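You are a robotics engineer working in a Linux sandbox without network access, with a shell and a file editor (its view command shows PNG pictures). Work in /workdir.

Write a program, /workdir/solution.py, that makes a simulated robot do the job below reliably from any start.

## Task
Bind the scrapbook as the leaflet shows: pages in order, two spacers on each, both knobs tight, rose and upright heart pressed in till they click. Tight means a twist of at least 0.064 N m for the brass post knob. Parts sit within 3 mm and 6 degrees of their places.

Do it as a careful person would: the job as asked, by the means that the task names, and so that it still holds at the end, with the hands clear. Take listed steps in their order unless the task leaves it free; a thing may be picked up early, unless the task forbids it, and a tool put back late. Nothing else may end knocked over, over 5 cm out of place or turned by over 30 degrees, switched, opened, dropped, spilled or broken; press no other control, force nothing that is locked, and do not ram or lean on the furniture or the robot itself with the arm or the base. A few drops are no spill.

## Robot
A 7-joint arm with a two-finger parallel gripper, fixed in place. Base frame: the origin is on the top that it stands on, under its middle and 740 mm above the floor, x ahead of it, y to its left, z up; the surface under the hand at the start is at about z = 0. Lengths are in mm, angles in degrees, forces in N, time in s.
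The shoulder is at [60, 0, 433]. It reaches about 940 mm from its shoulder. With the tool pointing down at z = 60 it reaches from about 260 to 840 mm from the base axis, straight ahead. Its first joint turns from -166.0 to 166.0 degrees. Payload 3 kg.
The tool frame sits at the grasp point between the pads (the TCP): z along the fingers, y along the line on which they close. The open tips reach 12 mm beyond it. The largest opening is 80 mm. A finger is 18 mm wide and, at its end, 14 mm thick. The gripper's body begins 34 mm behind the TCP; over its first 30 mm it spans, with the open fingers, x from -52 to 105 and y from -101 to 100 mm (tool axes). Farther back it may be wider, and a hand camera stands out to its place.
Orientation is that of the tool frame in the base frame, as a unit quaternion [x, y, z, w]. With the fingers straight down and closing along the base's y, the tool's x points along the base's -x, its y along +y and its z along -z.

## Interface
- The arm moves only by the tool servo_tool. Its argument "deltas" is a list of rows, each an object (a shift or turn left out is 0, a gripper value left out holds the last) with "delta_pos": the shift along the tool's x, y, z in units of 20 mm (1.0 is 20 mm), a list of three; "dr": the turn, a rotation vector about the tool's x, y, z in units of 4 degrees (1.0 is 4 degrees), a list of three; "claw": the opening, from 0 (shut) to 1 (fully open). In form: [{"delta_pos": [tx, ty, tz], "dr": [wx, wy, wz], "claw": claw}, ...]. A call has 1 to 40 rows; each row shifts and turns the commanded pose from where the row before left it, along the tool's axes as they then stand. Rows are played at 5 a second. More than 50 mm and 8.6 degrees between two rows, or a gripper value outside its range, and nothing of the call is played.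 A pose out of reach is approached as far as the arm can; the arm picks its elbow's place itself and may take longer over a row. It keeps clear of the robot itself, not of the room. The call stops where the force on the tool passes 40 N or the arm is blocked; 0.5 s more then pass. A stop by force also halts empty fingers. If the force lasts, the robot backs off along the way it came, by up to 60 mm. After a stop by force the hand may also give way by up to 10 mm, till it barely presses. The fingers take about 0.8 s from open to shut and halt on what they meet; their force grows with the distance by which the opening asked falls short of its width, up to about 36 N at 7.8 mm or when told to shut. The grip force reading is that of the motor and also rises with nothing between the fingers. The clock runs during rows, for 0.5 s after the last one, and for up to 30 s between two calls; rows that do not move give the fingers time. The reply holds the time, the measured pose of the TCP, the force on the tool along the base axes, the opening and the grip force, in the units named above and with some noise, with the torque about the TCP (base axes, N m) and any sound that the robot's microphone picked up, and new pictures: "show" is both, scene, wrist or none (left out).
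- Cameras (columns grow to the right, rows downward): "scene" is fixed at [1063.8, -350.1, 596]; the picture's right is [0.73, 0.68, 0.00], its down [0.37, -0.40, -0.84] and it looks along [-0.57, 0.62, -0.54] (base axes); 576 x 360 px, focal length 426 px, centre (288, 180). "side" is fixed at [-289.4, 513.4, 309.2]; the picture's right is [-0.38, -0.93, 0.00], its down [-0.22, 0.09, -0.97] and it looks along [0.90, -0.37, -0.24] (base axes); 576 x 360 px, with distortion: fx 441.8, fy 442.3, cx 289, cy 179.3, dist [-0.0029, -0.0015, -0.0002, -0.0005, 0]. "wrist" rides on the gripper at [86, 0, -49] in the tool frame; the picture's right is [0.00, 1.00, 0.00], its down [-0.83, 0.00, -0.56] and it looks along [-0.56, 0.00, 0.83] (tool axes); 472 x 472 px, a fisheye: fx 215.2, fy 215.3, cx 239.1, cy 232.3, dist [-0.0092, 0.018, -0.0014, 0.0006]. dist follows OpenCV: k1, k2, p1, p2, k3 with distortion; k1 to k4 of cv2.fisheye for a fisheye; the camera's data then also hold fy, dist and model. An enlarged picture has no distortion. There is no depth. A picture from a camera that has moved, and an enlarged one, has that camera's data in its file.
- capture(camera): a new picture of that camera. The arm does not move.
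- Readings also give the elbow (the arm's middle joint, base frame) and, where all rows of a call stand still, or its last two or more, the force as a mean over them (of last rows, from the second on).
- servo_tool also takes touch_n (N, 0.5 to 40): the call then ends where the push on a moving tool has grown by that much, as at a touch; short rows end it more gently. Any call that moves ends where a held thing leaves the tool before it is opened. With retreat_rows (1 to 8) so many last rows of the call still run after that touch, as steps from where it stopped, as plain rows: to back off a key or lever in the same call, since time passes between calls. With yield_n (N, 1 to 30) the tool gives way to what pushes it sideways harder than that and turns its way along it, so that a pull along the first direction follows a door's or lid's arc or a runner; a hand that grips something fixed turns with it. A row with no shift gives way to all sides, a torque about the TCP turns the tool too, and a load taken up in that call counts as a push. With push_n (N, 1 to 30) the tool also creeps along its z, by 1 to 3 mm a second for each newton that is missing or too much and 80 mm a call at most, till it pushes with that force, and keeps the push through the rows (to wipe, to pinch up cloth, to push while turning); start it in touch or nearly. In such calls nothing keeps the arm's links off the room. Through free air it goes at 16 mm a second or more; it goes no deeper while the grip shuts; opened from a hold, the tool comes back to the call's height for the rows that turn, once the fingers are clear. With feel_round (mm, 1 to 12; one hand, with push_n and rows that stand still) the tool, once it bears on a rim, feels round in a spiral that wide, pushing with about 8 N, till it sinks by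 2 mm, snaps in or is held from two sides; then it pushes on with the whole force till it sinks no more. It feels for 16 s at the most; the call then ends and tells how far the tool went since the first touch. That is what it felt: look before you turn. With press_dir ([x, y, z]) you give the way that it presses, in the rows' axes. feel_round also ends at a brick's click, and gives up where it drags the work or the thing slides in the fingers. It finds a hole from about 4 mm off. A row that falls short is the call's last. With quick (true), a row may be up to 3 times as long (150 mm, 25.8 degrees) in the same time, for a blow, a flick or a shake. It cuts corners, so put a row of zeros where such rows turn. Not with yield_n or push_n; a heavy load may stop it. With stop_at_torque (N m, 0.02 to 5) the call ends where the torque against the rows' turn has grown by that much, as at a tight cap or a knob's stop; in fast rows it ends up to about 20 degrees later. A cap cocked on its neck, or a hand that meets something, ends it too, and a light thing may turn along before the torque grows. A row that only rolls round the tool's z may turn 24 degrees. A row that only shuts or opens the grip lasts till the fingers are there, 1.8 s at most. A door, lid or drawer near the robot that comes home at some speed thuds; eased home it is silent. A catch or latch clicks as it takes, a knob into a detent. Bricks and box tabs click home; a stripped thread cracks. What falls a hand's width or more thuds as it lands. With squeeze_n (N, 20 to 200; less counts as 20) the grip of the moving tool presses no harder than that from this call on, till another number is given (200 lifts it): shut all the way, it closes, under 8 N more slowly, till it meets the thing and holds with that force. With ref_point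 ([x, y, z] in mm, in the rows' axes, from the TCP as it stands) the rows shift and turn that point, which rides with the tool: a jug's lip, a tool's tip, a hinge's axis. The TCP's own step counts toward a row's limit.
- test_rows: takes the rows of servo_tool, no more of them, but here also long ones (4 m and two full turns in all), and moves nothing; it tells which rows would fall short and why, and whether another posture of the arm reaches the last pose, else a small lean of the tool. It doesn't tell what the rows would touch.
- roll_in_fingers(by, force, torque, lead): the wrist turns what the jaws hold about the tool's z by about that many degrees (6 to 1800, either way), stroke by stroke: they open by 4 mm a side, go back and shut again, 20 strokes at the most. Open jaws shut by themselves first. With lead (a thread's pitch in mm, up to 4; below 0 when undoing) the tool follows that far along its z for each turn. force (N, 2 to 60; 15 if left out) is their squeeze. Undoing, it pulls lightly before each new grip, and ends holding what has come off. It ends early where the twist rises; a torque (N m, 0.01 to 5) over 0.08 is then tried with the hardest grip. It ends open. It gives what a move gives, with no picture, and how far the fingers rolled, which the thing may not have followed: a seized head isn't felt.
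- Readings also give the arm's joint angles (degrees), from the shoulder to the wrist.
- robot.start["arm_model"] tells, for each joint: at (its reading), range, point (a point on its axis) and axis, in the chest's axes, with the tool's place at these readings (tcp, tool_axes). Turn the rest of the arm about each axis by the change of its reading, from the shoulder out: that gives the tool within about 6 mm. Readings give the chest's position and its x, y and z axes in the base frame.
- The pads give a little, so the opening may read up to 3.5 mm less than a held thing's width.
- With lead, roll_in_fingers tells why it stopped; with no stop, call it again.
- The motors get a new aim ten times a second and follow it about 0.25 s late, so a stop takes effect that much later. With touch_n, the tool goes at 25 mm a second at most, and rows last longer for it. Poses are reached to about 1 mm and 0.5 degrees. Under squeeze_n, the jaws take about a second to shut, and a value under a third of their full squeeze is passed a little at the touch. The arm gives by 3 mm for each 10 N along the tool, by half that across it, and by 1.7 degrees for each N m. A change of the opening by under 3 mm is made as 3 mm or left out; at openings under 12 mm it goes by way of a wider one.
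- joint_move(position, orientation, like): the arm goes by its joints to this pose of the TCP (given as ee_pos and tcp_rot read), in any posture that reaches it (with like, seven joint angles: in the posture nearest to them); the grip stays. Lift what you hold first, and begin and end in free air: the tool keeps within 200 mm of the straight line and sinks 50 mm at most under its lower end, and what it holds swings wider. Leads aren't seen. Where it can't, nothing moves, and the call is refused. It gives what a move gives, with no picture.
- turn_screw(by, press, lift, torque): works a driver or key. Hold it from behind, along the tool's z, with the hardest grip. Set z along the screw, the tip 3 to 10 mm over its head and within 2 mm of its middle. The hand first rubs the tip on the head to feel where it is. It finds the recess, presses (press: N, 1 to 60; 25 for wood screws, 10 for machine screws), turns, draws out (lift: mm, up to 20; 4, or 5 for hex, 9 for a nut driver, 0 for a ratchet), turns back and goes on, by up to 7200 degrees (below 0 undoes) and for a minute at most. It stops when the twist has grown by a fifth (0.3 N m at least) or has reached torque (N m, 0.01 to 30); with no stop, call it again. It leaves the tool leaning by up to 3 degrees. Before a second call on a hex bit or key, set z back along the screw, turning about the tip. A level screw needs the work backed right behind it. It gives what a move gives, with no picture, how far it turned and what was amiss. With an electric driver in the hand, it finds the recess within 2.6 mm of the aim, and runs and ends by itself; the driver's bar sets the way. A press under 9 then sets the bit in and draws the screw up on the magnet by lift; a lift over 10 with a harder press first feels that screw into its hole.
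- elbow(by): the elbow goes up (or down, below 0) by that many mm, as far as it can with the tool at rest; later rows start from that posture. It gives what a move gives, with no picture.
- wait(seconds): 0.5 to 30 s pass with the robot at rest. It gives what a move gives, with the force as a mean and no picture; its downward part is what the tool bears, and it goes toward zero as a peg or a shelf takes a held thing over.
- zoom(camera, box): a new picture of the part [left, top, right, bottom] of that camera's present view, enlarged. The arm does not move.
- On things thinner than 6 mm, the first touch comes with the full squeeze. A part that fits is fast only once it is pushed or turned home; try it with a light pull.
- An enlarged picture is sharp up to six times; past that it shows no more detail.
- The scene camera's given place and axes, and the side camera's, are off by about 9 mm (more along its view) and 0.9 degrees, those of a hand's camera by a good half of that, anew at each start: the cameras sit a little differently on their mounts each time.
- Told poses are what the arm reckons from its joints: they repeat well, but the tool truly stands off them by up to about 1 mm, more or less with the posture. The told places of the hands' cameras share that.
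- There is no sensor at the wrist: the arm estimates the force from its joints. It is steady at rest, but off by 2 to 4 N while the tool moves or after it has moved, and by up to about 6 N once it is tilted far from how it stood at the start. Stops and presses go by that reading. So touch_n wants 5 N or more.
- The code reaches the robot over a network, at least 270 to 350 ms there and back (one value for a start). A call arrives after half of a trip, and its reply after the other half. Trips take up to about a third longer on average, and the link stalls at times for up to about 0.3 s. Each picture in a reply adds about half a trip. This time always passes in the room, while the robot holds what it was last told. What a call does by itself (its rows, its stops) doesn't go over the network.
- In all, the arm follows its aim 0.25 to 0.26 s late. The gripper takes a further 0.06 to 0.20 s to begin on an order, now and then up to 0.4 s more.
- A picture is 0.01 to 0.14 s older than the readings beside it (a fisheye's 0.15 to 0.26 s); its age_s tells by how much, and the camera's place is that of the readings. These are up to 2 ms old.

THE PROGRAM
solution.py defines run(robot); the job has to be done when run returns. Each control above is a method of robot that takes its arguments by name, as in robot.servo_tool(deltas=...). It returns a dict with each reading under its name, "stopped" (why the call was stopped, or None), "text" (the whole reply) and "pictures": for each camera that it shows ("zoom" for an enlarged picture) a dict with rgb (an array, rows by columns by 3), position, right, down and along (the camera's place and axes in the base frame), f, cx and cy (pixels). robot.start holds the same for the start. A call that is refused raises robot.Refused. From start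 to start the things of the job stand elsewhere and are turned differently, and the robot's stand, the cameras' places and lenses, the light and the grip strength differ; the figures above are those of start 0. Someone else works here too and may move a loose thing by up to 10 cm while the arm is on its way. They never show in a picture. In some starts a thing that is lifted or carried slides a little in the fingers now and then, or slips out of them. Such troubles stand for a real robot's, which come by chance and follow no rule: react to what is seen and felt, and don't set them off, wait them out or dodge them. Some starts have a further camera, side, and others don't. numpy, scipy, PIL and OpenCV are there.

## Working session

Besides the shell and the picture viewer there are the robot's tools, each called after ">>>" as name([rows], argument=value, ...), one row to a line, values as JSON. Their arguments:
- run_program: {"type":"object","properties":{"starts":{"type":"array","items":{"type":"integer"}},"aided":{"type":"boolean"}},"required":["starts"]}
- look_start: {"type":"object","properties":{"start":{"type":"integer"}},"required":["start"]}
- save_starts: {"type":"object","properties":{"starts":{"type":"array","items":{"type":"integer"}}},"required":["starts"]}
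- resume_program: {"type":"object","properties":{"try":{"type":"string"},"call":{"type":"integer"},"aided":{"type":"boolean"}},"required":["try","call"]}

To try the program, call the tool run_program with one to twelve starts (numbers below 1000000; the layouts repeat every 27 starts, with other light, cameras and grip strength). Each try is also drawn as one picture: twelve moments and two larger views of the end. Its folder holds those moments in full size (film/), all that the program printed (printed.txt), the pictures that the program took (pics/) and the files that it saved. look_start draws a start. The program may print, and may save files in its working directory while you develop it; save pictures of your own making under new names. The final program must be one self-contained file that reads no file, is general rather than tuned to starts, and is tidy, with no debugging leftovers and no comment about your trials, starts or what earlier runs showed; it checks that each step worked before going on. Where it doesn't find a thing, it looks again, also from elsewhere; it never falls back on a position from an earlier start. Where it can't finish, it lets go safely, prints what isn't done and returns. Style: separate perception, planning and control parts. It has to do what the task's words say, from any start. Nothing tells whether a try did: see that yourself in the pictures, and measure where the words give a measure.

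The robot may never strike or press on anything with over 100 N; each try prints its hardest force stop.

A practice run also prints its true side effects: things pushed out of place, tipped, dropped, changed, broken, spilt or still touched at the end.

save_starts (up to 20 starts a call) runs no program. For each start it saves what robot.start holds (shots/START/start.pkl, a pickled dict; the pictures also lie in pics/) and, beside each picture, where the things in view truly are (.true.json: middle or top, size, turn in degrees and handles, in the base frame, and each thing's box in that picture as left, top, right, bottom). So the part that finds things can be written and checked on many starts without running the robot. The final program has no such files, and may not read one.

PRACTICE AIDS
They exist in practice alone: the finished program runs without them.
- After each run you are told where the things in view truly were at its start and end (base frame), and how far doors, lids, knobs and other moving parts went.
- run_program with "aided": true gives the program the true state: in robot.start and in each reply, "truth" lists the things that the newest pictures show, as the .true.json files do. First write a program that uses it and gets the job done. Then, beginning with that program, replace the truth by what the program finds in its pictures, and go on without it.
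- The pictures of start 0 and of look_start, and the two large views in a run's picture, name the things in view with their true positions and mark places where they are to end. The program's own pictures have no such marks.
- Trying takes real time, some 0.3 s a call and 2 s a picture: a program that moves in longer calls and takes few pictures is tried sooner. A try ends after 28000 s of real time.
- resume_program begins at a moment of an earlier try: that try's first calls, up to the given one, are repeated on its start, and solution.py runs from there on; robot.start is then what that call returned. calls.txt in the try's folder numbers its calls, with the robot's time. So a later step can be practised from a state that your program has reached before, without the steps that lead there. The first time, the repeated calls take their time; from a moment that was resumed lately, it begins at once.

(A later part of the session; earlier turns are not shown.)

```bash
cd /workdir; cat src/e_find.py src/f_plan.py
```

```text
def match_patches(plan, patches, count, barred=None, core=None):
    """The level poses at which coloured patches fit a plan best, best first, with their scores.

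    The core, if any, is a part of the drawing that has to fit by itself as well.
    """
    middle = patches[0][0].mean(0)
    half = int(np.linalg.norm(patches[0][0] - middle, axis=1).max() / plan.step) + 1
    emphasis = np.float32([1, 3, 3])
    picture = cv2.copyMakeBorder(plan.tones * emphasis, *[half] * 4, cv2.BORDER_REPLICATE)
    picture -= picture.mean((0, 1))
    picture += np.random.default_rng(0).normal(0, 0.03, picture.shape).astype(np.float32)

    def draw(polygons, turn):
        drawing = np.zeros((2 * half + 1, 2 * half + 1, 3), np.float32)
        for corners, value in polygons:
            cells = ((corners - middle) @ spin(UP, turn).T)[:, :2] / plan.step + half
            cv2.fillConvexPoly(drawing, np.int32(8 * cells), np.float64(value).tolist(), shift=3)
        return drawing

    zones = [[corners for corners, _ in patches]] + ([] if core is None else [[core]])
    found = []
    for turn in range(0, 360, 12):
        drawing = draw([(corners, tones(colour) * emphasis) for corners, colour in patches], turn)
        masks = [draw([(corners, (1, 1, 1)) for corners in zone], turn) for zone in zones]
        scores = np.mean([np.nan_to_num(cv2.matchTemplate(picture, drawing, cv2.TM_CCOEFF_NORMED,
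                                                          mask=mask)) for mask in masks], axis=0)
        scores[~plan.seen if barred is None else barred | ~plan.seen] = -1
        row, column = np.unravel_index(np.argmax(scores), scores.shape)
        centred = level_pose(plan.point(column, row), yaw(plan.frame) + turn)
        found.append((float(scores[row, column]), centred @ pose(at=-middle)))
    return sorted(found, key=lambda match: -match[0])[:count]


def best_fit(shape, starts, views, reaches, stiffness=LOOSE, tied=False):
    """The best of the fits from several starting poses, and its agreement with the views."""
    places = [fit(shape, start, views, reaches, stiffness, start if tied else None) for start in starts]
    return max(((place, agreement(shape, place, views)) for place in places), key=lambda one: one[1])


def find_book(view):
    """The book's rough pose in a wide view from high up, or None."""
    plan = Plan([view], pose(at=(0, 0, MAT_TOP + 4)), (100, 900), (-750, 750), 5)
    score, place = match_patches(plan, BOOK_PATCHES, 1, core=AROUND_JIG)[0]
    return raised(place, -4) if score > 0.4 else None


def sharpen_book(book, view):
    """The book's pose in a nearer view, given a rough one, and its agreement with the view."""
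    plan = Plan([view], raised(book, 6), (-130, 230), (-160, 160), 2.5)
    matches = match_patches(plan, [(AROUND_JIG, BROWN), *BOOK_PATCHES[2:]], 4)
    return best_fit(BOOK_SHAPE, [raised(place, -6) for _, place in matches], [view],
                    (7, 6, 5, 4, 3, 2, 2), springs((20, 20, 15), (1, 1, 15)), tied=True)


def find_leaflet(book, views):
    """The leaflet stands behind the mat; this finds just where."""
    starts = [book @ pose(at=(48 + x, y, -MAT_TOP)) for x in (-14, 0, 14) for y in range(190, 260, 8)]
    return best_fit(LEAFLET_SHAPE, starts, views, (10, 6, 4, 2), springs((20, 20, 0.1), (0.1, 0.1, 3)),
                    tied=True)


def nearest_views(views, point, count):
    seeing = [view for view in views if view.sees(point[None])[0]]
    return sorted(seeing, key=lambda view: view.pixel_size(point))[:count]


def sheet_by_colour(place, views):
    """Which sheet lies at a pose, told by the colour of its face beside that of its spine."""
    def hue(x0, x1):
        points = apply(place, lattice(x0, x1, -40, 40, PAGE_THICK, 4))
        seen = [view.tones_at(points[None])[0][view.sees(points)] for view in views]
        return np.median(np.vstack([np.zeros((1, 3)), *seen]), axis=0)[1:]

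    shift = (hue(20, 31) + hue(90, 104)) / 2 - hue(-8, 12)
    return min(SHEETS, key=lambda kind: np.linalg.norm(
        shift - (tones(kind.patches[0][1]) - tones(BEIGE))[1:]))


def find_sheet(kind, plan, views, barred, last_seen):
    """The pose of a page or of the cover, first by its colours and then by its edges, or None."""
    best, best_score = None, 0.4
    patches = [(rectangle(*JIG, 0), BROWN)] * (kind is FRONT_COVER) + kind.patches
    guesses = [[raised(start, -4), raised(start, -12)]
               for likeness, start in match_patches(plan, patches, 5, barred) if likeness > 0.4]
    for starts in guesses + [[place] for place in last_seen]:
        near = nearest_views(views, apply(starts[0], kind.middle), 2)
        place, score = best_fit(kind.shape, starts, near, (8, 6, 5, 4, 3, 2, 2), springs(8, 3))
        if score > best_score and sheet_by_colour(place, near) is kind:
            best, best_score = place, score
    return best


def find_fallen_sheet(kind, book, views):
    """The pose of a sheet that lies on the book or leans on it, or None."""
    about, starts = pose(at=kind.middle), []
    tips = [np.eye(3)] + [spin(axis, lean) for lean in (16, 32) for axis in ring(1, 0, 6)]
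    for height in (20, 38, 56, 74):
        plan = Plan(views[:1], raised(book, height), (-130, 230), (-150, 150), 3)
        starts += [start @ about @ pose(tip) @ np.linalg.inv(about)
                   for _, start in match_patches(plan, kind.patches, 2) for tip in tips]
    places = [fit(kind.shape, start, views, (12, 10, 8, 6, 4, 3, 2), springs(10, 10)) for start in starts]
    places = [place for place in places if sheet_by_colour(place, views) is kind]
    places.sort(key=lambda place: -support(kind.shape, place, views, 1.0)[0])
    if places:
        place, _ = best_fit(kind.shape, places[:4], views, (3, *FINE))
        return place if is_there(kind, place, views) else None


Cue = namedtuple('Cue', 'blend radius threshold height')
CUES = {'red': Cue((0, 0, 1), 15, 0.3, 18), 'yellow': Cue((0, 1, 0), 9, 0.15, 10),
        'light': Cue((1, 1 / 3, 2 / 3), 8, 0.15, 6)}


def spot_small_parts(plan, eye, solids, stands):
    """Cue, place and strength of each small blob that stands out from the mat or the table."""
    spots = []
    hidden = plan.shadow(solids, eye, 2.5) | ~plan.seen
    behind_stands = plan.shadow(stands, eye, 1.5)
    for cue, (blend, radius, threshold, _) in CUES.items():
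        tone = plan.tones @ np.float32(blend)
        free = np.float32(~hidden & ~behind_stands if cue == 'light' else ~hidden)
        total, share = (cv2.GaussianBlur(layer, (0, 0), 14 / plan.step) for layer in (tone * free, free))
        tone = np.where(free, tone, total / (share + 1e-6)).astype(np.float32)
        tone = cv2.GaussianBlur(tone, (0, 0), 1 / plan.step)
        tone = cv2.morphologyEx(tone, cv2.MORPH_CLOSE, disc(6 / plan.step))  # fills holes and dark seams
        rise = cv2.morphologyEx(tone, cv2.MORPH_TOPHAT, disc(1.7 * radius / plan.step)) * free
        kernel = np.float32(disc(radius / plan.step))
        strength = cv2.filter2D(np.minimum(rise, 3 * threshold), -1, kernel / kernel.sum())
        strength = cv2.GaussianBlur(strength, (0, 0), 2 / plan.step) / threshold
        peaks = (strength > 1) & (strength == cv2.dilate(strength, disc(1.2 * radius / plan.step)))
        for row, column in np.argwhere(peaks):
            point = plan.point(column, row)
            inner, outer = (np.percentile(tone[plan.around(point, share * radius)], 70)
                            for share in (0.7, 1.7))
            new = all(np.linalg.norm(point - other) > CUES[name].radius + 3 for name, other, _ in spots)
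            if new and inner - outer > 0.4 * threshold:
                spots.append((cue, point, float(strength[row, column])))
    return spots


def spot_by_parallax(views, frame, extent, solids):
    """Places on a printed, level face where two views differ, so that something stands up from it."""
    x0, x1, y0, y1 = extent
    plans = [Plan([view], frame, (x0 + 1, x1 - 1), (y0 + 1, y1 - 1), 0.7) for view in views]
    free = np.float32(np.all([plan.seen & ~plan.shadow(solids, view.eye, 2)
                              for plan, view in zip(plans, views)], axis=0))[..., None]
    change = (plans[0].tones - plans[1].tones) * free
    sheen = cv2.GaussianBlur(change, (0, 0), 12) / (cv2.GaussianBlur(free, (0, 0), 12)[..., None] + 1e-6)
    change = cv2.morphologyEx(np.linalg.norm((change - sheen) * free, axis=2), cv2.MORPH_OPEN, disc(1))
    strength = cv2.GaussianBlur(np.minimum(change, 0.4), (0, 0), 7)
    peaks = np.argwhere((strength > 0.045) & (strength == cv2.dilate(strength, disc(12))))
    peaks = sorted(peaks, key=lambda peak: -strength[tuple(peak)])
    return [plans[0].point(column, row) for row, column in peaks[:4]]


def resting_poses(kind, leans, eye, point, floors):
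    """Ways in which a small part could lie on one of the floors, behind a spot seen from the eye."""
    for lean, towards in leans:
        tipped = spin(spin(UP, towards) @ Y, lean)
        for turn, floor in itertools.product(range(0, 360, 30), floors):
            axes = spin(UP, turn) @ tipped
            middle = at_height(point, eye, floor - ((kind.points - kind.middle) @ axes[2]).min())
            if kind in (SPACER, KNOB) and lean % 180 == 0:  # turning changes nothing: try beside it
                middle = middle + turn / 60 * spin(UP, 4.6 * turn)[:, 0]
            yield pose(axes, middle - axes @ kind.middle)


FINE = (2, 1.5, 1, 1, 0.6, 0.6)
AT_REST = springs((10, 10, 0.1), (0.1, 0.1, 40))


def recognise(kinds, views, point, floors):
    """Which of the kinds lies at a spot of the first view, and how.

    Resting by itself is likelier than leaning, and nothing sinks into the floor.
    """
    results = []
    for kind, resting in itertools.product(kinds, (True, False)):
        leans, stiffness = (kind.rests, AT_REST) if resting else (kind.rests + kind.leans, LOOSE)
        places = [fit(kind.shape, start, views, (4, 3, 2), stiffness)
                  for start in resting_poses(kind, leans, views[0].eye, point, floors)]
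        places.sort(key=lambda place: -agreement(kind.shape, place, views, 1.0))
        for place in places[:6]:
            place = fit(kind.shape, place, views, FINE, stiffness)
            sunk = max(0, min(floors) - 1 - apply(place, kind.points)[:, 2].min())
            results.append((agreement(kind.shape, place, views) + (resting - sunk) / 10, kind, place))
    return max(results, key=lambda result: result[0])[1:]


def recognise_near(kinds, views, point, floors, thorough):
    """The part that lies at a spot, or None; a thorough search also starts beside the spot."""
    for start in [point, *(point + ring(5, 0, 5) if thorough else ())]:
        kind, place = recognise(kinds, views, start, floors)
        if is_there(kind, place, views):
            return Thing(kind, place)
    return None


def measure_hold(kind, expected, view):
    """The hand's pose in the frame of the part that it holds, and how well the view agrees.

    One view tells little about depth, so a part is taken to have kept its place across the
    fingers unless the view clearly says otherwise.
    """
    def merit(place):
        hits, count = support(kind.shape, place, [view])
        return hits - 0.3 * count

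    place, axes = view.hand @ np.linalg.inv(expected), view.hand[:3, :3]
    kept, free = springs((0.3, 1, 2), (4, 6, 4), axes), springs((3, 1, 3), (4, 8, 4), axes)
    best = fit(kind.shape, place, [view], (2.5, *FINE), free if kind.sheet else kept, place)
    slips = [np.zeros(6)]
    if agreement(kind.shape, best, [view]) < 0.68:
        slips += [np.r_[axes @ (x, 0, z), axes[:, 1] * np.radians(swing)]
                  for x in (-4, 0, 4) for z in (-3, 0, 3, 6) for swing in (-24, -12, -4, 4, 12, 24)]
    about = pose(at=kind.middle)
    starts = [moved(place @ about, slip) @ np.linalg.inv(about) for slip in slips]
    other = max((fit(kind.shape, start, [view], (3, *FINE), free, start) for start in starts), key=merit)
    sideways = np.linalg.norm(np.cross(other[:3, 3] - place[:3, 3], unit(view.eye - place[:3, 3])))
    telling = sideways > 0.9 or apart(other, place)[1] > 5 or len(slips) > 1
    best = other if telling and merit(other) > merit(best) + 0.15 * abs(merit(best)) + 2 else best
    return np.linalg.inv(best) @ view.hand, agreement(kind.shape, best, [view])


class Thing:
    """A part. One with a strength was only spotted from afar, and may be of a like kind."""

    def __init__(self, kind, place, strength=None):
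        self.kind, self.place, self.strength = kind, place, strength
        self.rough, self.tries = strength is not None, 0

    @property
    def middle(self):
        return apply(self.place, self.kind.middle)

    @property
    def solids(self):
        if self.rough:
            radius = self.kind.radius + 2
            return [self.middle + lathe((radius, -radius), (radius, 0.5 * radius), (4, radius))]
        return [apply(self.place, solid) for solid in self.kind.solids]


class Scene:
    """Where the book, the leaflet and the loose parts are, and what is on the book already."""

    def __init__(self, book):
        self.book, self.loose, self.built = book, [], [Thing(BACK_COVER, book)]
        self.leaflet = book @ pose(at=(48, MAT[3], -MAT_TOP))

    def on_board(self, *solids):
        return [apply(self.book, solid) for solid in solids]

    def stands(self):
        return self.on_board(*(apply(stand, STAND_BODY) for stand in STANDS))

    def large_solids(self):
        """All that stands on the mat or the table and is no small loose part."""
        face = apply(self.leaflet, LEAFLET_FACE)
        things = self.built + [thing for thing in self.loose if thing.kind.sheet]
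        return [*self.on_board(slab(JIG, 0, 6.2), *POSTS, BEYOND_BOARD),
                np.vstack([face, face * [1, 1, 0]]), ROBOT_STAND,
                *(solid for thing in things for solid in thing.solids)]

    def solids(self):
        small = [solid for thing in self.loose if not thing.kind.sheet for solid in thing.solids]
        return [*self.on_board(slab(MAT, -MAT_TOP, 0)), *self.large_solids(), *self.stands(), *small]

    def floors(self, point, around):
        """The heights of what a part near a point may rest on: mat, table, or the hole of a stand."""
        x, y, _ = apply(np.linalg.inv(self.book), point)
        inside = min(x - MAT[0], MAT[1] - x, y - MAT[2], MAT[3] - y)
        near_stand = any(level_distance((x, y), stand[:2, 3]) < around for stand in STANDS)
        levels = ((0, inside > -around), (-MAT_TOP, inside < around), (6, near_stand))
        return [self.book[2, 3] + level for level, possible in levels if possible]

    def spots(self, view, plan):
        """Rough things for the small parts that a view shows on a plan."""
        things = []
        for cue, point, strength in spot_small_parts(plan, view.eye, self.large_solids(), self.stands()):
            kind = next(kind for kind in SMALL_PARTS if kind.cue == cue)
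            middle = at_height(point, view.eye, self.floors(point, 0)[0] + CUES[cue].height)
< truncated lines 285-412 >
..., 2), ROSE: (0, 2)}.get(kind, (0,))
    turns = {HEART: range(-24, 25, 12), ROSE: range(0, 360, 15)}.get(kind, (0,))
    starts = [seat @ level_pose((0, 0, rise), turn) for rise in rises for turn in turns]
    play = {HEART: 0.6, ROSE: 1.0}.get(kind, 0.3)
    stiffness = springs(2, 3) if kind.sheet else springs((play, play, 3), (7 * play, 7 * play, 10))
    return best_fit(kind.shape, starts, views, (3, *FINE), stiffness, tied=True)


def is_home(kind, place, seat):
    """Whether a part sits in its seat, with something to spare."""
    turn = 0 if kind.round else abs(wrap(yaw(place) - yaw(seat)))
    shift, lean = (3.0, 9.0) if kind in CHARMS else (1.8, 4.5)  # a charm's click tells more than its looks
    return apart(place, seat)[0] < shift and tilt(place) < lean and turn < 4


# ======================================================================================
# Planning
# ======================================================================================

def wrist_of(hand):
    return hand[:3, 3] - 210 * hand[:3, 2] - SHOULDER


def twist_of(hand):
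    """How far the hand is turned on the wrist; near 47 and 407 the last joint is at its end."""
    return (heading_of(hand) - bearing(wrist_of(hand)) - 47) % 360 + 47


def strain(hand):
    """0 for a pose that the arm takes with ease, 1 at the limit of what it can do."""
    wrist, fingers, twist = wrist_of(hand), hand[:3, 2], twist_of(hand)
    lengthwise = wrist @ fingers
    crosswise = np.sqrt(wrist @ wrist - lengthwise ** 2) - WRIST_OFFSET
    reach = np.hypot(lengthwise, crosswise)
    forearm = np.arccos(min(1, (reach ** 2 + FOREARM ** 2 - UPPER_ARM ** 2) / (2 * FOREARM * reach)))
    bent_back = np.degrees(forearm - np.arctan2(crosswise, lengthwise))
    return max(0, (275 - reach) / 60, (reach - 680) / 39, (92 - twist) / 50, (twist - 362) / 50,
               (bent_back - 6) / 15)


def box_points(low, high, step):
    """Points on the front and the sides of a box in the tool's axes."""
    spans = [np.linspace(a, b, int(np.ceil((b - a) / step)) + 1) for a, b in zip(low, high)]
    points = np.stack(np.meshgrid(*spans), -1).reshape(-1, 3)
    return points[(points[:, 0] == low[0]) | (points[:, 0] == high[0]) | (points[:, 2] == high[2])]


@functools.cache
def hand_points(narrow, wide):
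    """Points on the hand and the wrist, with the fingers anywhere between two openings."""
    fingers = [box_points(low, high, 3) for low, high in finger_boxes(narrow, wide)]
    body = [box_points(low - 2.5, high + 2.5, 5.5 if high[2] > -50 else 11) for low, high in BODY_BOXES]
    return np.vstack([*fingers, *body, ring(140, -150, 40), ring(100, -150, 30)])


def carried_points(kind, hold):
    """Points on a held part, in the tool's axes."""
    underside = lattice(PAGE[0], 120, *COVER[2:], 0, 8) if kind.sheet else kind.points[:0]
    return apply(np.linalg.inv(hold), np.vstack([kind.points, underside]))


class Room:
    """A map of heights over the table, in cells of 1 mm, to keep the hand off all that is there."""

    CORNER, SIZE = np.array([-560, -380]), np.array([1220, 880])

    def __init__(self, scene):
        self.book, self.grown = scene.book, {}
        self.frame = pose(at=(*-self.CORNER, MAT_TOP)) @ np.linalg.inv(scene.book)
        self.heights = np.zeros(self.SIZE, np.float32)
        for solid in scene.solids():
            self.draw(apply(self.frame, solid))

    def draw(self, solid):
        low = np.clip(np.floor(solid[:, :2].min(0)), 0, self.SIZE - 1).astype(int)
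        high = np.clip(np.ceil(solid[:, :2].max(0)) + 1, low + 1, self.SIZE).astype(int)
        xs, ys = np.mgrid[low[0]:high[0], low[1]:high[1]] + 0.5
        top = np.full(xs.shape, np.inf)
        for a, b, c, d in ConvexHull(np.vstack([solid, solid * [1, 1, 0] - UP])).equations:
            if c > -0.5:
                top = np.minimum(top, -(a * xs + b * ys + d) / max(c, 1e-3))
        cells = self.heights[low[0]:high[0], low[1]:high[1]]
        np.maximum(cells, top, out=cells, casting='same_kind')

    def above(self, points, margin):
        """How high points are above whatever stands within a margin of them."""
        if margin not in self.grown:
            self.grown[margin] = cv2.dilate(self.heights, disc(margin))
        local = apply(self.frame, points)
        cells = np.clip(local[:, :2].astype(int), 0, self.SIZE - 1)
        return local[:, 2] - self.grown[margin][cells[:, 0], cells[:, 1]]

    def clearance(self, hand, points, margin):
        return float(self.above(apply(hand, points), margin).min())

    def in_sight(self, eye, point):
        return self.above(np.linspace(point + 22 * unit(eye - point), eye, 40), 3).min() > 0

    def free_spots(self, radius):
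        """Points on the mat or the table with nothing else within a radius."""
        grid = lattice(MAT[0], MAT[1], -220, MAT[3] - 60, 0, 22)
        cells = (grid[:, :2] - self.CORNER).astype(int)
        spots = []
        for level in (MAT_TOP, 0):
            even = np.uint8(np.abs(self.heights - level) < 0.5)
            free = cv2.distanceTransform(even, cv2.DIST_L2, 5)[cells[:, 0], cells[:, 1]] > radius
            spots += list(apply(self.book, grid[free] + (level - MAT_TOP) * UP))
        return spots


def swing(a, b):
    """Poses from a to b on an arc about the arm's base, the hand turning the way that it can."""
    turn = twist_of(b) - twist_of(a) + bearing(wrist_of(b)) - bearing(wrist_of(a))
    poses = line(a, b, 35, 8, turn)
    ends = [(level_distance(end[:2, 3], SHOULDER), bearing(end[:3, 3] - SHOULDER)) for end in (a, b)]
    for step, (radius, around) in zip(poses, np.linspace(*ends, len(poses) + 1)[1:]):
        step[:2, 3] = (SHOULDER + radius * spin(UP, around)[:, 0])[:2]
    return poses


def free_height(room, hand, points):
    """The least height of the TCP at which the hand can move about freely where it is."""
    lowest = apply(hand, points)[:, 2].min() - MAT_TOP
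    return hand[2, 3] - min(room.clearance(hand, points, 10) - 10, lowest - 36)


def route(room, start, goal, points):
    """Poses from start to goal: straight up, over whatever is in the way, and straight down."""
    height = max(free_height(room, step, points) for step in [start, *swing(start, goal)])
    top, over = (raised(end, max(0, height - end[2, 3])) for end in (start, goal))
    up = [*line(start, top, 40, 8), top] if top[2, 3] > start[2, 3] + 2 else []
    down = [over, *line(over, goal, 30, 8)] if over[2, 3] > goal[2, 3] + 2 else [goal]
    return up + swing(top, over) + down


def hover_over(room, hand, points, least):
    """The pose straight above, from which the hand can go elsewhere."""
    return raised(hand, max(least, free_height(room, hand, points) - hand[2, 3]))


def viewpoints(room, point, slant, distance, heading, pitch, unlike=None):
    """Poses of the hand, best first, from which the camera sees a point.

    The point is to lie at about a distance from the camera, and at a slant to the fingers' way.
    Heading and pitch are wishes. The view is to differ from that of the eye named as unlike.
    """
    options = []
    for turn, lean, extra in itertools.product(range(-165, 181, 15), {pitch, *range(-30, 46, 15)},
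                                               (0, 25, 60)):
        axes = hand_axes(heading + turn, lean)
        sight = CAMERA_ON_HAND[:3, 3] + (distance + extra) * spin(Y, -slant)[:, 2]
        hand = pose(axes, point - axes @ sight)
        cost = abs(turn) / 60 + abs(lean - pitch) / 15 + extra / 30
        options += [(cost + 4 * strain(hand), hand)] if strain(hand) < 0.9 else []
    points = hand_points(0, FULL_OPENING)
    for _, hand in sorted(options, key=lambda option: option[0]):
        eye = apply(hand, CAMERA_ON_HAND[:3, 3])
        if (free_height(room, hand, points) < hand[2, 3] + 1 and room.in_sight(eye, point)
                and (unlike is None or angle(eye - point, unlike - point) > 24)):
            yield hand


Hold = namedtuple('Hold', 'cost matrix width')  # the matrix is the hand's pose in the part's frame
Stance = namedtuple('Stance', 'cost hand')
Pick = namedtuple('Pick', 'cost hold grasp drop')
FINGER_GAP = 4


def width_across(kind, hold):
    return round(np.ptp(kind.solids[0] @ hold[:3, 1]))


@functools.cache
def holds_for(kind):
    """Ways to hold a kind of part, the surest first."""
    holds = []
    pitches = {sign * size for sign in (-1, 1) for size in (0, 7, 14, 20, 25, 31, 37, 46, 55, 64, 73, 90)}
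    pitches |= {pitch + 180 for pitch in pitches if kind is not SPACER}
    slides = (0, -9, 9, -17, 17) if kind.sheet else (0,)
    for (rank, heading), pitch in itertools.product(enumerate(kind.headings), pitches):
        axes = hand_axes(heading, pitch)
        across = (kind.solids[0] - kind.middle) @ axes[:, 1]
        for slide, aside, depth in itertools.product(slides, (0, -3, 3, -6, 6), kind.depths):
            pinch = kind.middle + slide * spin(UP, heading)[:, 0]
            hold = pose(axes, pinch - axes @ (aside, -(across.min() + across.max()) / 2, depth))
            over_face = apply(hold, [[-9, 0, TIP], [9, 0, TIP]])[:, 2].min() - kind.solids[0][:, 2].min()
            if not kind.sheet or abs(pitch) < 40 and 0.9 < over_face < 2.7:
                cost = (abs(wrap(pitch)) / 22 + abs(slide) / 14 + abs(aside) / 5
                        + abs(depth - kind.depths[0]) / 1.5 + 2 * (rank // 2)
                        + max(0, -wrap(pitch)) / 30)  # the camera then sees the part edge on
                holds.append(Hold(cost, hold, round(np.ptp(across))))
    return sorted(holds, key=lambda hold: hold.cost)


def alike(kind, place):
    """The poses that count as the same for a part; for a round one, its y axis is level in the first."""
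    if not kind.round:
        return [place]
    if kind is SPACER and tilt(place) > 90:
        place = place @ FLIPPED
    uphill = bearing(place[2, :2]) if tilt(place) > 3 else 0
    places = [place @ pose(spin(UP, uphill + turn)) for turn in range(0, 360, 15)]
    return places + [one @ FLIPPED for one in places if kind is SPACER and tilt(place) > 65]


def stances(room, hands, width, now, rise=0.0):
    """Those poses of the hand that are free and in reach, best first; it may stay higher by the rise."""
    points, found = hand_points(width, min(width + 2 * FINGER_GAP, FULL_OPENING)), []
    for hand in hands:
        if abs(hand[2, 1]) > 0.26 or hand[2, 2] > -0.45:
            continue
        effort = max(strain(hand), strain(raised(hand, 50)))
        lift = max(0.0, 0.4 - room.clearance(hand, points, 1)) if effort < 1 else np.inf
        if lift <= rise:
            hand = raised(hand, lift)
            crowding = sum(room.clearance(hand, points, margin) < 0 for margin in (2, 4, 7))
            turning = abs(twist_of(hand) - twist_of(now)) / 200
            found.append(Stance(3 * effort + 0.7 * crowding + lift / 8 + turning, hand))
    return sorted(found, key=lambda stance: stance.cost)


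def seat_stances(room, kind, hold, seat, now, spare=0.0):
    """Where the hand may let go of a part that it puts in its seat, best first.

    A small part may be let go a little above its seat; the spare is kept back from that.
    """
    if kind is KNOB:
        off_axis = np.linalg.norm(hold[:2, 3]) > 1.5 or angle(hold[:3, 2], -UP) > 4
        hands = [place @ hold for place in alike(kind, seat) if not off_axis]
        return stances(room, [hand for hand in hands if 140 < twist_of(hand) < 320], 25, now)
    to_post_top = POST_TOP - apply(np.linalg.inv(room.book), seat[:3, 3])[2]
    rise = 0 if kind.sheet else (min(24, to_post_top - 6) if kind is SPACER else 5.0) - spare
    return stances(room, [place @ hold for place in alike(kind, seat)], width_across(kind, hold), now, rise)


def rest_stances(room, kind, hold, now):
    """Where the hand may put a part down so that it comes to lie the usual way, best first."""
    lean, towards = kind.rests[0]
    usual = spin(spin(UP, towards) @ Y, lean)
    wish = (now[:3, 3] + 2 * apply(room.book, (48, -60, 0))) / 3
    spots = room.free_spots(92 if kind.sheet else 42) or room.free_spots(82 if kind.sheet else 25)
    spots.sort(key=lambda spot: level_distance(spot, wish) + 10 * (MAT_TOP - spot[2])
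               + 2 * abs(level_distance(spot, SHOULDER) - 470))
    turns = (0, 180) if kind.sheet else range(0, 360, 30)
    closing = usual @ hold[:3, 1]
    levelled = turn_between(closing, closing * [1, 1, 0]) @ usual
    found = []
    for rest in sorted(range(-120, 121, 8), key=abs):
        hands = []
        for spot, turn in itertools.product(spots[:30:5], turns):
            axes = spin(UP, yaw(room.book) + turn) @ levelled @ spin(hold[:3, 1], rest)
            low = -(kind.points - kind.middle) @ (UP if kind.sheet else axes[2])  # a sheet swings flat
            hands.append(pose(axes, spot + low.max() * UP - axes @ kind.middle) @ hold)
        found += [Stance(cost + abs(rest) / 15, hand)
                  for cost, hand in stances(room, hands, width_across(kind, hold), now, 4.0)]
        if found and abs(rest) / 15 > min(stance.cost for stance in found):
            break
    return sorted(found, key=lambda stance: stance.cost)


def varied(options, poses_of):
    """Leaves out each option whose poses are much like those of an earlier one."""
    given = []
    for option in options:
        poses = poses_of(option)
        if not any(all(np.less(apart(a, b), (25, 10)).all() for a, b in zip(poses, old)) for old in given):
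            given.append(poses)
            yield option


def picks_by_cost(room, thing, seat, now):
    """Ways to pick a part up, best first: for its seat, or else to put it down in a better way."""
    places, direct, indirect = alike(thing.kind, thing.place), [], []
    for hold in holds_for(thing.kind):
        direct.sort(key=lambda pick: pick.cost)
        while direct and direct[0].cost < hold.cost + 0.6:
            yield direct.pop(0)
        grasps = stances(room, [place @ hold.matrix for place in places], hold.width, now)[:3]
        drops = seat_stances(room, thing.kind, hold.matrix, seat, grasps[0].hand, 1.0) if grasps else []
        for cost, hand in grasps:
            direct += [Pick(hold.cost + cost + drop.cost, hold, hand, drop.hand) for drop in drops[:2]]
            indirect += [] if drops else [Pick(hold.cost + cost, hold, hand, None)]
    yield from sorted(direct, key=lambda pick: pick.cost)
    for pick in varied(sorted(indirect, key=lambda pick: pick.cost), lambda pick: [pick.grasp]):
        rests = varied(rest_stances(room, thing.kind, pick.hold.matrix, pick.grasp), lambda rest: rest[1:])
        yield from (pick._replace(drop=rest.hand) for rest in itertools.islice(rests, 3))


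def plan_picks(room, thing, seat, now):
    """The best ways to pick a part up that really differ."""
    picks = varied(picks_by_cost(room, thing, seat, now), lambda pick: [pick.grasp, pick.drop])
    return itertools.islice(picks, 40)
```

```bash
cd /workdir; cat src/g_arm.py; sed -n 1,300p src/h_job.py
```

```text
# ======================================================================================
# Control
# ======================================================================================

class Arm:
    """Moves the hand, works the gripper and takes pictures."""

    MOST_ROWS = 40
    GIVE = 0.35  # mm for each N of push

    def __init__(self, robot):
        self.robot, self.reading = robot, robot.start
        picture = robot.start['pictures']['wrist']
        self.mount = Mount(picture)
        self.offset = np.zeros(3)  # from the told place of the TCP to that which the camera implies
        self.aim = self.view_of(picture).hand  # the commanded pose
        self.clicked = False

    def note(self, reply):
        self.reading = reply
        self.clicked |= any(line.startswith('heard') and ('snap' in line or 'click' in line)
                            for line in reply['text'].splitlines())

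    @property
    def hand(self):
        return shifted(hand_pose(self.reading), self.offset)

    @property
    def width(self):
        return self.reading['width']

    def view_of(self, picture):
        view = View(picture, self.mount, self.width)
        self.offset = view.hand[:3, 3] - self.reading['ee_pos']
        return view

    def capture(self):
        return self.view_of(self.robot.capture(camera='wrist')['pictures']['wrist'])

    def zoom(self, point, radius):
        """An enlarged picture of what lies within a radius of a point."""
        camera, size = self.mount.camera(self.hand), self.mount.lens['rgb'].shape[0]
        half = np.clip(radius / np.linalg.norm(point - camera[:3, 3]) * self.mount.lens['f'], 40, 130)
        middle = np.clip(to_pixels(self.mount.lens, camera, point), half, size - half)
        corners = [int(round(value)) for value in (*(middle - half), *(middle + half))]
        return self.view_of(self.robot.zoom(camera='wrist', box=corners)['pictures']['zoom'])

    def rows(self, poses):
        steps = [np.linalg.inv(a) @ b for a, b in zip([self.aim, *poses], poses)]
        return [{'delta_pos': (step[:3, 3] / 20).tolist(),
                 'dr': (Rotation.from_matrix(step[:3, :3]).as_rotvec(degrees=True) / 4).tolist()}
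                for step in steps]

    def reaches(self, poses):
        """Whether the arm can follow the poses from where it is."""
        kept = np.unique(np.linspace(0, len(poses) - 1, self.MOST_ROWS).round().astype(int))
        try:
            reply = self.robot.test_rows(deltas=self.rows([poses[index] for index in kept]))
        except self.robot.Refused:
            return False
        return 'every row is in reach' in reply['text']

    def follow(self, poses, opening=None, **guards):
        """Plays the poses and a moment's rest; tells whether the hand got to the last of them."""
        poses = [*poses, poses[-1]]
        for first in range(0, len(poses), self.MOST_ROWS):
            part = poses[first:first + self.MOST_ROWS]
            rows = self.rows(part)
            if opening is not None:
                rows[0]['claw'] = min(1.0, opening / FULL_OPENING)
            self.note(self.robot.servo_tool(deltas=rows, **guards))
            distance, turn = apart(self.hand, part[-1])
            self.aim = self.hand if self.reading['stopped'] or distance > 2.5 or turn > 2 else part[-1]
            if self.reading['stopped'] or distance > 12 or turn > 5:
                return False
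        return True

    def jump(self, goal):
        """Goes to a pose by the joints, in whatever posture reaches it."""
        try:
            self.note(self.robot.joint_move(
                position=(goal[:3, 3] - self.offset).tolist(),
                orientation=Rotation.from_matrix(goal[:3, :3]).as_quat().tolist()))
        except self.robot.Refused as refusal:
            raise Trouble('a pose is out of reach') from refusal
        self.aim = self.hand

    def settle(self, goal, tolerance=0.35):
        """Nudges the hand till it is measured to be at a pose near by."""
        for _ in range(4):
            distance, turn = apart(self.hand, goal)
            if distance < tolerance and turn < 0.3:
                break
            if distance > 8 or turn > 5:
                raise Trouble('the hand is not where it was sent')
            self.follow([moved(self.aim, twist_between(self.hand, goal) * 0.85)])
        self.aim = goal

    def lower(self, goal, touch, slow=10.0, pace=2.5):
        """Goes straight to a pose, the last stretch slowly; tells whether nothing was in the way."""
        way = goal[:3, 3] - self.aim[:3, 3]
        near = shifted(goal, -unit(way) * min(slow, np.linalg.norm(way)))
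        return self.follow(line(self.aim, near, 20, 4) + line(near, goal, pace, 4), touch_n=touch)

    def lift(self, by):
        top = raised(self.aim, by)
        clear = raised(self.aim, min(by, 8))
        return self.follow(line(self.aim, clear, 4, 4) + line(clear, top, 20, 4))

    def set_opening(self, opening, **guards):
        self.follow([self.aim], opening, **guards)

    def push(self, force, **guards):
        """Pushes straight down with a force, from where the hand is."""
        self.note(self.robot.servo_tool(deltas=[{'delta_pos': [0, 0, 0]}] * 8, push_n=force,
                                        press_dir=(-self.aim[2, :3]).tolist(), **guards))
        self.aim = raised(self.hand, -force * self.GIVE)

    def roll(self, by, torque):
        """Screws what is between the fingers on or off; tells whether the twist rose to the torque."""
        self.note(self.robot.roll_in_fingers(by=by, force=15, torque=torque, lead=float(np.sign(by))))
        self.aim = self.hand
        return 'rose to the torque' in (self.reading['stopped'] or '')


# ======================================================================================
# The job
# ======================================================================================

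MOST_TRIES = 16
KNOB_TORQUE = 0.14
PRESS_FORCES = {HEART: (12, 17, 22, 27, 32), ROSE: (10, 14, 18, 22)}


class Worker:
    """Looks about, and picks up, carries and puts down parts."""

    def __init__(self, robot):
        self.arm = Arm(robot)
        self.scene = self.room = None
        self.held = self.hold = None  # the kind of part in the fingers, and the hand's pose on it
        self.surveys = 0
        self.adrift = None  # the kind of a part that may have come to lie on the book or on a sheet

    def update_room(self):
        self.room = Room(self.scene)

    def moving_points(self, opening=None):
        widths = (self.arm.width, self.arm.width if opening is None else opening)
        points = hand_points(4 * int(min(widths) // 4), 4 * int(max(widths) // 4 + 1))
        return points if self.held is None else np.vstack([points, carried_points(self.held, self.hold)])

    def run_along(self, poses, opening=None):
        if not self.arm.follow(poses, opening):
            raise Trouble(self.arm.reading['stopped'] or 'a move fell short')

    def travel(self, goals, opening=None):
        """Goes to the first of some poses that the arm can get to."""
        goals = list(itertools.islice(goals, 6))
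        for unwound in (False, True):
            for goal in goals:
                poses = route(self.room, self.arm.aim, goal, self.moving_points(opening))
                if self.arm.reaches(poses):
                    return self.run_along(poses, opening)
            if goals and not unwound:
                self.unwind()
        raise Trouble('a place is out of reach')

    def unwind(self):
        """Takes the arm to an easy posture, high over the table."""
        self.arm.lift(max(10, 200 - self.arm.aim[2, 3]))
        around = bearing(self.scene.book[:3, 3] - SHOULDER)
        easy = pose(hand_axes(around + 230), SHOULDER + spin(UP, around) @ (440, 0, -130))
        if not self.arm.follow(swing(self.arm.aim, easy)) or self.held is None:
            self.arm.jump(easy)

    def look(self, point, radius, slant, distance, heading=None, pitch=0, unlike=None, opening=None):
        """Goes where the camera sees a point and takes a picture; an enlarged one, given a radius."""
        heading = heading_of(self.arm.aim) if heading is None else heading
        self.travel(viewpoints(self.room, point, slant, distance, heading, pitch, unlike), opening)
        return self.arm.capture() if radius is None else self.arm.zoom(point, radius)

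    def find_board(self):
        """Searches the table for the book from high up."""
        for around in (bearing(self.arm.aim[:3, 3] - SHOULDER), 0, 45, -45, 80, -80, 20, -20):
            top = raised(self.arm.aim, max(0, 360 - self.arm.aim[2, 3]))
            high = pose(hand_axes(around + 180, 30), SHOULDER + spin(UP, around) @ (415, 0, 17))
            if not self.arm.follow(line(self.arm.aim, top, 40, 8) + swing(top, high), FULL_OPENING):
                self.arm.jump(high)
            book = find_book(self.arm.capture())
            if book is not None:
                book, score = sharpen_book(book, self.arm.zoom(apply(book, (48, 0, 0)), 170))
                if score > 0.45 and self.measure_book(book):
                    return
        raise Trouble('the book was not found')

    def measure_book(self, book):
        """Views the book from all round, to learn just where it is and how the camera is mounted."""
        self.scene, views = Scene(book), []
        self.update_room()
        around = bearing(book[:3, 3] - SHOULDER)
        for twist, slant, pitch, distance in ((130, 20, 0, 190), (180, 8, 0, 170), (225, 30, 25, 190),
                                              (270, 34, 0, 200), (320, 15, 0, 170)):
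            views.append(self.look(apply(book, (44, 0, 10)), 88, slant, distance, around + twist, pitch))
            if len(views) == 1:
                book, _ = sharpen_book(book, views[0])
                drop = MAT_TOP - book[2, 3]
                book = level_pose(book[:3, 3] + drop * UP, yaw(book))
                self.arm.mount.error = self.arm.mount.error @ pose(at=drop * views[0].camera[2, :3])
            book = calibrate(self.arm.mount, BOOK_SHAPE, book, views, (7, 5, 4, 3, 2, 1.5))
        book = calibrate(self.arm.mount, BOOK_SHAPE, book, views, (1.5, 1, 1, 0.7, 0.7))
        self.scene = Scene(level_pose(book[:3, 3], yaw(book)))
        self.update_room()
        return min(agreement(BOOK_SHAPE, book, [view]) for view in views) > 0.4

    def survey(self):
        """Looks over the whole board for the loose parts; each time from other places than the last."""
        book, near = self.scene.book, self.surveys % 2
        self.surveys += 1
        places = ([(-260, 120), (-200, -90), (40, -90), (40, 140), (330, 120), (300, -90)] if near
                  else [(-210, 40), (40, 40), (290, 40)])
        points = [apply(book, (x, y, 0)) for x, y in places]
        if level_distance(points[-1], self.arm.aim[:3, 3]) < level_distance(points[0], self.arm.aim[:3, 3]):
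            points.reverse()
        views = []
        for point in points:
            radius = level_distance(point, SHOULDER)
            point[:2] = (SHOULDER + (point - SHOULDER) * np.clip(radius, 360, 700) / radius)[:2]
            views.append(self.look(point, None, 22, 260 if near else 320, yaw(book) - 90, 15,
                                   opening=FULL_OPENING))
        self.scene.take_stock(views)
        self.update_room()

    def room_without(self, thing):
        self.scene.loose.remove(thing)
        room = Room(self.scene)
        self.scene.loose.append(thing)
        return room

    def look_twice(self, point, large, heading=None, pitch=0):
        """Close views of a small or a large thing, one from above and one at a slant."""
        radius, slant, distance = (80, 33, 158) if large else (52, 40, 134)
        above = self.look(point, radius + 6, 4, distance + 10, heading, max(pitch, 0), opening=FULL_OPENING)
        return [above, self.look(point, radius, slant, distance, None, pitch, above.eye)]

    def examine(self, thing, seat):
        """Looks at a part closely; gives the parts that are really there, and the views."""
        kind, point = thing.kind, thing.middle
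        heading, pitch = heading_of(self.arm.aim) + 40 * (self.surveys % 3 - 1), 0
        if not thing.rough:
            for pick in itertools.islice(plan_picks(self.room_without(thing), thing, seat, self.arm.aim), 1):
                heading, pitch = heading_of(pick.grasp), round(pitch_of(pick.grasp))
        views = self.look_twice(point, kind.sheet, heading, pitch)
        self.scene.identify(thing, views)
        self.update_room()
        found = [other for other in self.scene.loose if level_distance(other.middle, point) < 30]
        if not found and (not thing.rough or thing.strength > 1.7):
            raise Trouble(f'a {kind.name} is not where it was')
        return sorted(found, key=lambda other: level_distance(other.middle, point)), views

    def find(self, kind, seat):
        """A part of a kind, known closely, and the views that show it; one on top of others first."""
        def urgency(thing):
            return thing.middle[2] > MAT_TOP + 5.5 and not thing.rough, thing.strength or 1.9

        for _ in range(8):
            likely = [thing for thing in self.scene.loose if thing.tries == 0 and
                      (thing.kind is kind or thing.rough and thing.kind.cue == kind.cue)]
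            if not likely:
                break
            found, views = self.examine(max(likely, key=urgency), seat)
            for thing in found:
                if thing.kind is kind and not thing.rough and thing.tries == 0:
                    return thing, views
        raise Trouble(f'no {kind.name} was found')

    def search_piles(self, kind):
        """Looks for a part that may have fallen on the book, or on a sheet that is still loose."""
        scene = self.scene
        if not kind.sheet:
            for base in [scene.top_sheet] + [thing for thing in scene.loose if thing.kind.sheet]:
                views = self.look_twice(apply(base.place, (48, 0, 4)), True)
                if base in scene.loose:
                    base.place = fit(base.kind.shape, base.place, views, (6, 4, 3, *FINE))
                scene.search_sheet(base, kind, views)
        elif all(thing.kind is not kind for thing in scene.loose):
            point = apply(scene.book, (48, 0, 40))
            above = self.look(point, 170, 6, 240, opening=FULL_OPENING)
            views = [above, self.look(point, 170, 35, 230, unlike=above.eye)]
            place = find_fallen_sheet(kind, scene.book, views)
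            scene.loose += [] if place is None else [Thing(kind, place)]
        self.update_room()

    def choose_pick(self, room, thing, seat):
        """The best way to pick a part up that the arm can go through with."""
        start = self.arm.aim
        for pick in plan_picks(room, thing, seat, start):
            over, there = raised(pick.grasp, 50), raised(pick.drop, 50)
            onward = [pick.grasp, over, *swing(over, there)[::2], there, pick.drop]
            if self.arm.reaches([*swing(start, over)[::2], over, *onward]):
                return pick
        thing.tries += 1
        raise Trouble(f'no way was found to take the {thing.kind.name}')

    def pick_up(self, thing, views, seat):
        """Takes a part, after a last look from right above it."""
        kind, room = thing.kind, self.room_without(thing)
        pick = self.choose_pick(room, thing, seat)
        opening = min(FULL_OPENING, pick.hold.width + 2 * FINGER_GAP)
        hover = hover_over(self.room, pick.grasp, hand_points(pick.hold.width, opening), 40)
        grasp, (distance, turn) = pick.grasp, apart(hover, self.arm.aim)
        self.travel([hover], opening)
        if distance > 30 or turn > 10:
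            views = [*views, self.arm.zoom(thing.middle, 80 if kind.sheet else 35)]
            place = fit(kind.shape, thing.place, views[-1:], FINE, springs((1, 1, 0.1), 0.3), thing.place)
            if agreement(kind.shape, place, views[-1:]) < 0.25:
                raise Trouble(f'the {kind.name} is not where it was')
            grasp, thing.place = place @ np.linalg.inv(thing.place) @ grasp, place
        self.close_on(kind, grasp, pick.hold.width)
        self.scene.loose.remove(thing)
        self.room, self.held, self.hold = room, kind, centred(kind, thing.place, self.arm.hand)
        if kind.sheet:
            self.ease_on_posts(thing.place)
        top = hover_over(room, self.arm.aim, self.moving_points(), 25)
        if not self.arm.lift(top[2, 3] - self.arm.aim[2, 3]):
            raise Trouble(f'the {kind.name} was not lifted')
        self.check_hold()

    def ease_on_posts(self, place):
        """Turns a held sheet level if it hangs on a post, where it would jam and lift the book."""
        hole = self.scene.threaded_hole(place)
        if hole is not None:
            hanging, level = pose(at=hole), pose(turn_between(place[:3, 2], UP), hole)
            grip = np.linalg.inv(hanging) @ self.arm.aim
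            self.run_along([step @ grip for step in line(hanging, level, 5, 2, turn=0)])

    def close_on(self, kind, grasp, width):
        """Goes down over a part and shuts the fingers on it."""
        above = raised(grasp, 12 if kind is not ROSE else 18)
        self.arm.lower(above, 8, slow=0)
        self.arm.settle(above, 0.6)
        if not self.arm.lower(grasp, 8, slow=20, pace=3) and self.arm.hand[2, 3] > grasp[2, 3] + 1.5:
            raise Trouble(f'the fingers met something on their way to the {kind.name}')
        self.arm.settle(grasp, 0.6)
        self.arm.set_opening(0, squeeze_n=kind.squeeze)
        if not width - 6 < self.arm.width < width + 3:
            self.arm.set_opening(width + 2 * FINGER_GAP)
            raise Trouble(f'the fingers did not close on the {kind.name}')

    def check_hold(self):
        """Sees how the held part sits in the fingers now."""
        if self.arm.width < 5:
            raise Trouble(f'the {self.held.name} has slipped out')
        middle = apply(self.arm.hand @ np.linalg.inv(self.hold), self.held.middle)
        view = self.arm.zoom(middle, 70 if self.held.sheet else self.held.radius + 14)
        hold, score = measure_hold(self.held, self.hold, view)
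        if score < 0.45:
            raise Trouble(f'the {self.held.name} is not seen well in the fingers')
        change, self.hold = apart(hold, self.hold), hold
        return change

    def let_go(self):
        """Opens the fingers a little and draws them up."""
        self.arm.set_opening(min(FULL_OPENING, self.arm.width + 2 * FINGER_GAP + 2))
        self.held = None
        self.arm.lift(25)

    def put_down(self):
        """Lays the held part on a free spot, the usual way up as far as the hand can turn it."""
        kind, hold = self.held, self.hold
        rests = varied(rest_stances(self.room, kind, hold, self.arm.aim), lambda rest: rest[1:])
        for _, rest in itertools.islice(rests, 20):
            hover = hover_over(self.room, rest, self.moving_points(), 20)
            if self.arm.reaches([*swing(self.arm.aim, hover), rest]):
                self.travel([hover])
                self.arm.lower(rest, 6, slow=15)
                place = self.arm.hand @ np.linalg.inv(hold)
                self.let_go()
                self.scene.loose.append(Thing(kind, place, None if kind.sheet else 3.0))
                return self.update_room()
        raise Trouble(f'there is no free spot for the {kind.name}')

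    def recover(self):
        """Frees the hand and takes stock anew."""
        self.arm.lift(30)
        if self.held is not None and self.arm.width < 5:
            self.adrift, self.held = self.held, None
        if self.held is not None:
            self.put_down()
        self.survey()
        if self.adrift is not None:
            self.search_piles(self.adrift)


class Binder(Worker):
    """Does the leaflet's steps, and sees that each is done before it goes on."""

    def __init__(self, robot):
        super().__init__(robot)
        self.step, self.misses = None, 0
        self.delivered = False  # the step's part was let go on its post or in its socket
        self.fast = False  # it was felt to go tight, or heard to click

    @property
    def seat(self):
        return self.scene.seat(self.step)

    def do(self, step):
        self.step, self.misses, self.adrift, self.delivered, self.fast = step, 0, None, False, False
        upset = False
        for _ in range(MOST_TRIES):
            try:
                if upset:
                    self.recover()
                if self.advance(self.delivered or upset and self.adrift is not None):
                    return
                upset = False
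            except Trouble as trouble:
                print(f'{step.name}: {trouble}')
                upset = True
        raise Trouble('too many tries')

    def advance(self, may_be_there):
```

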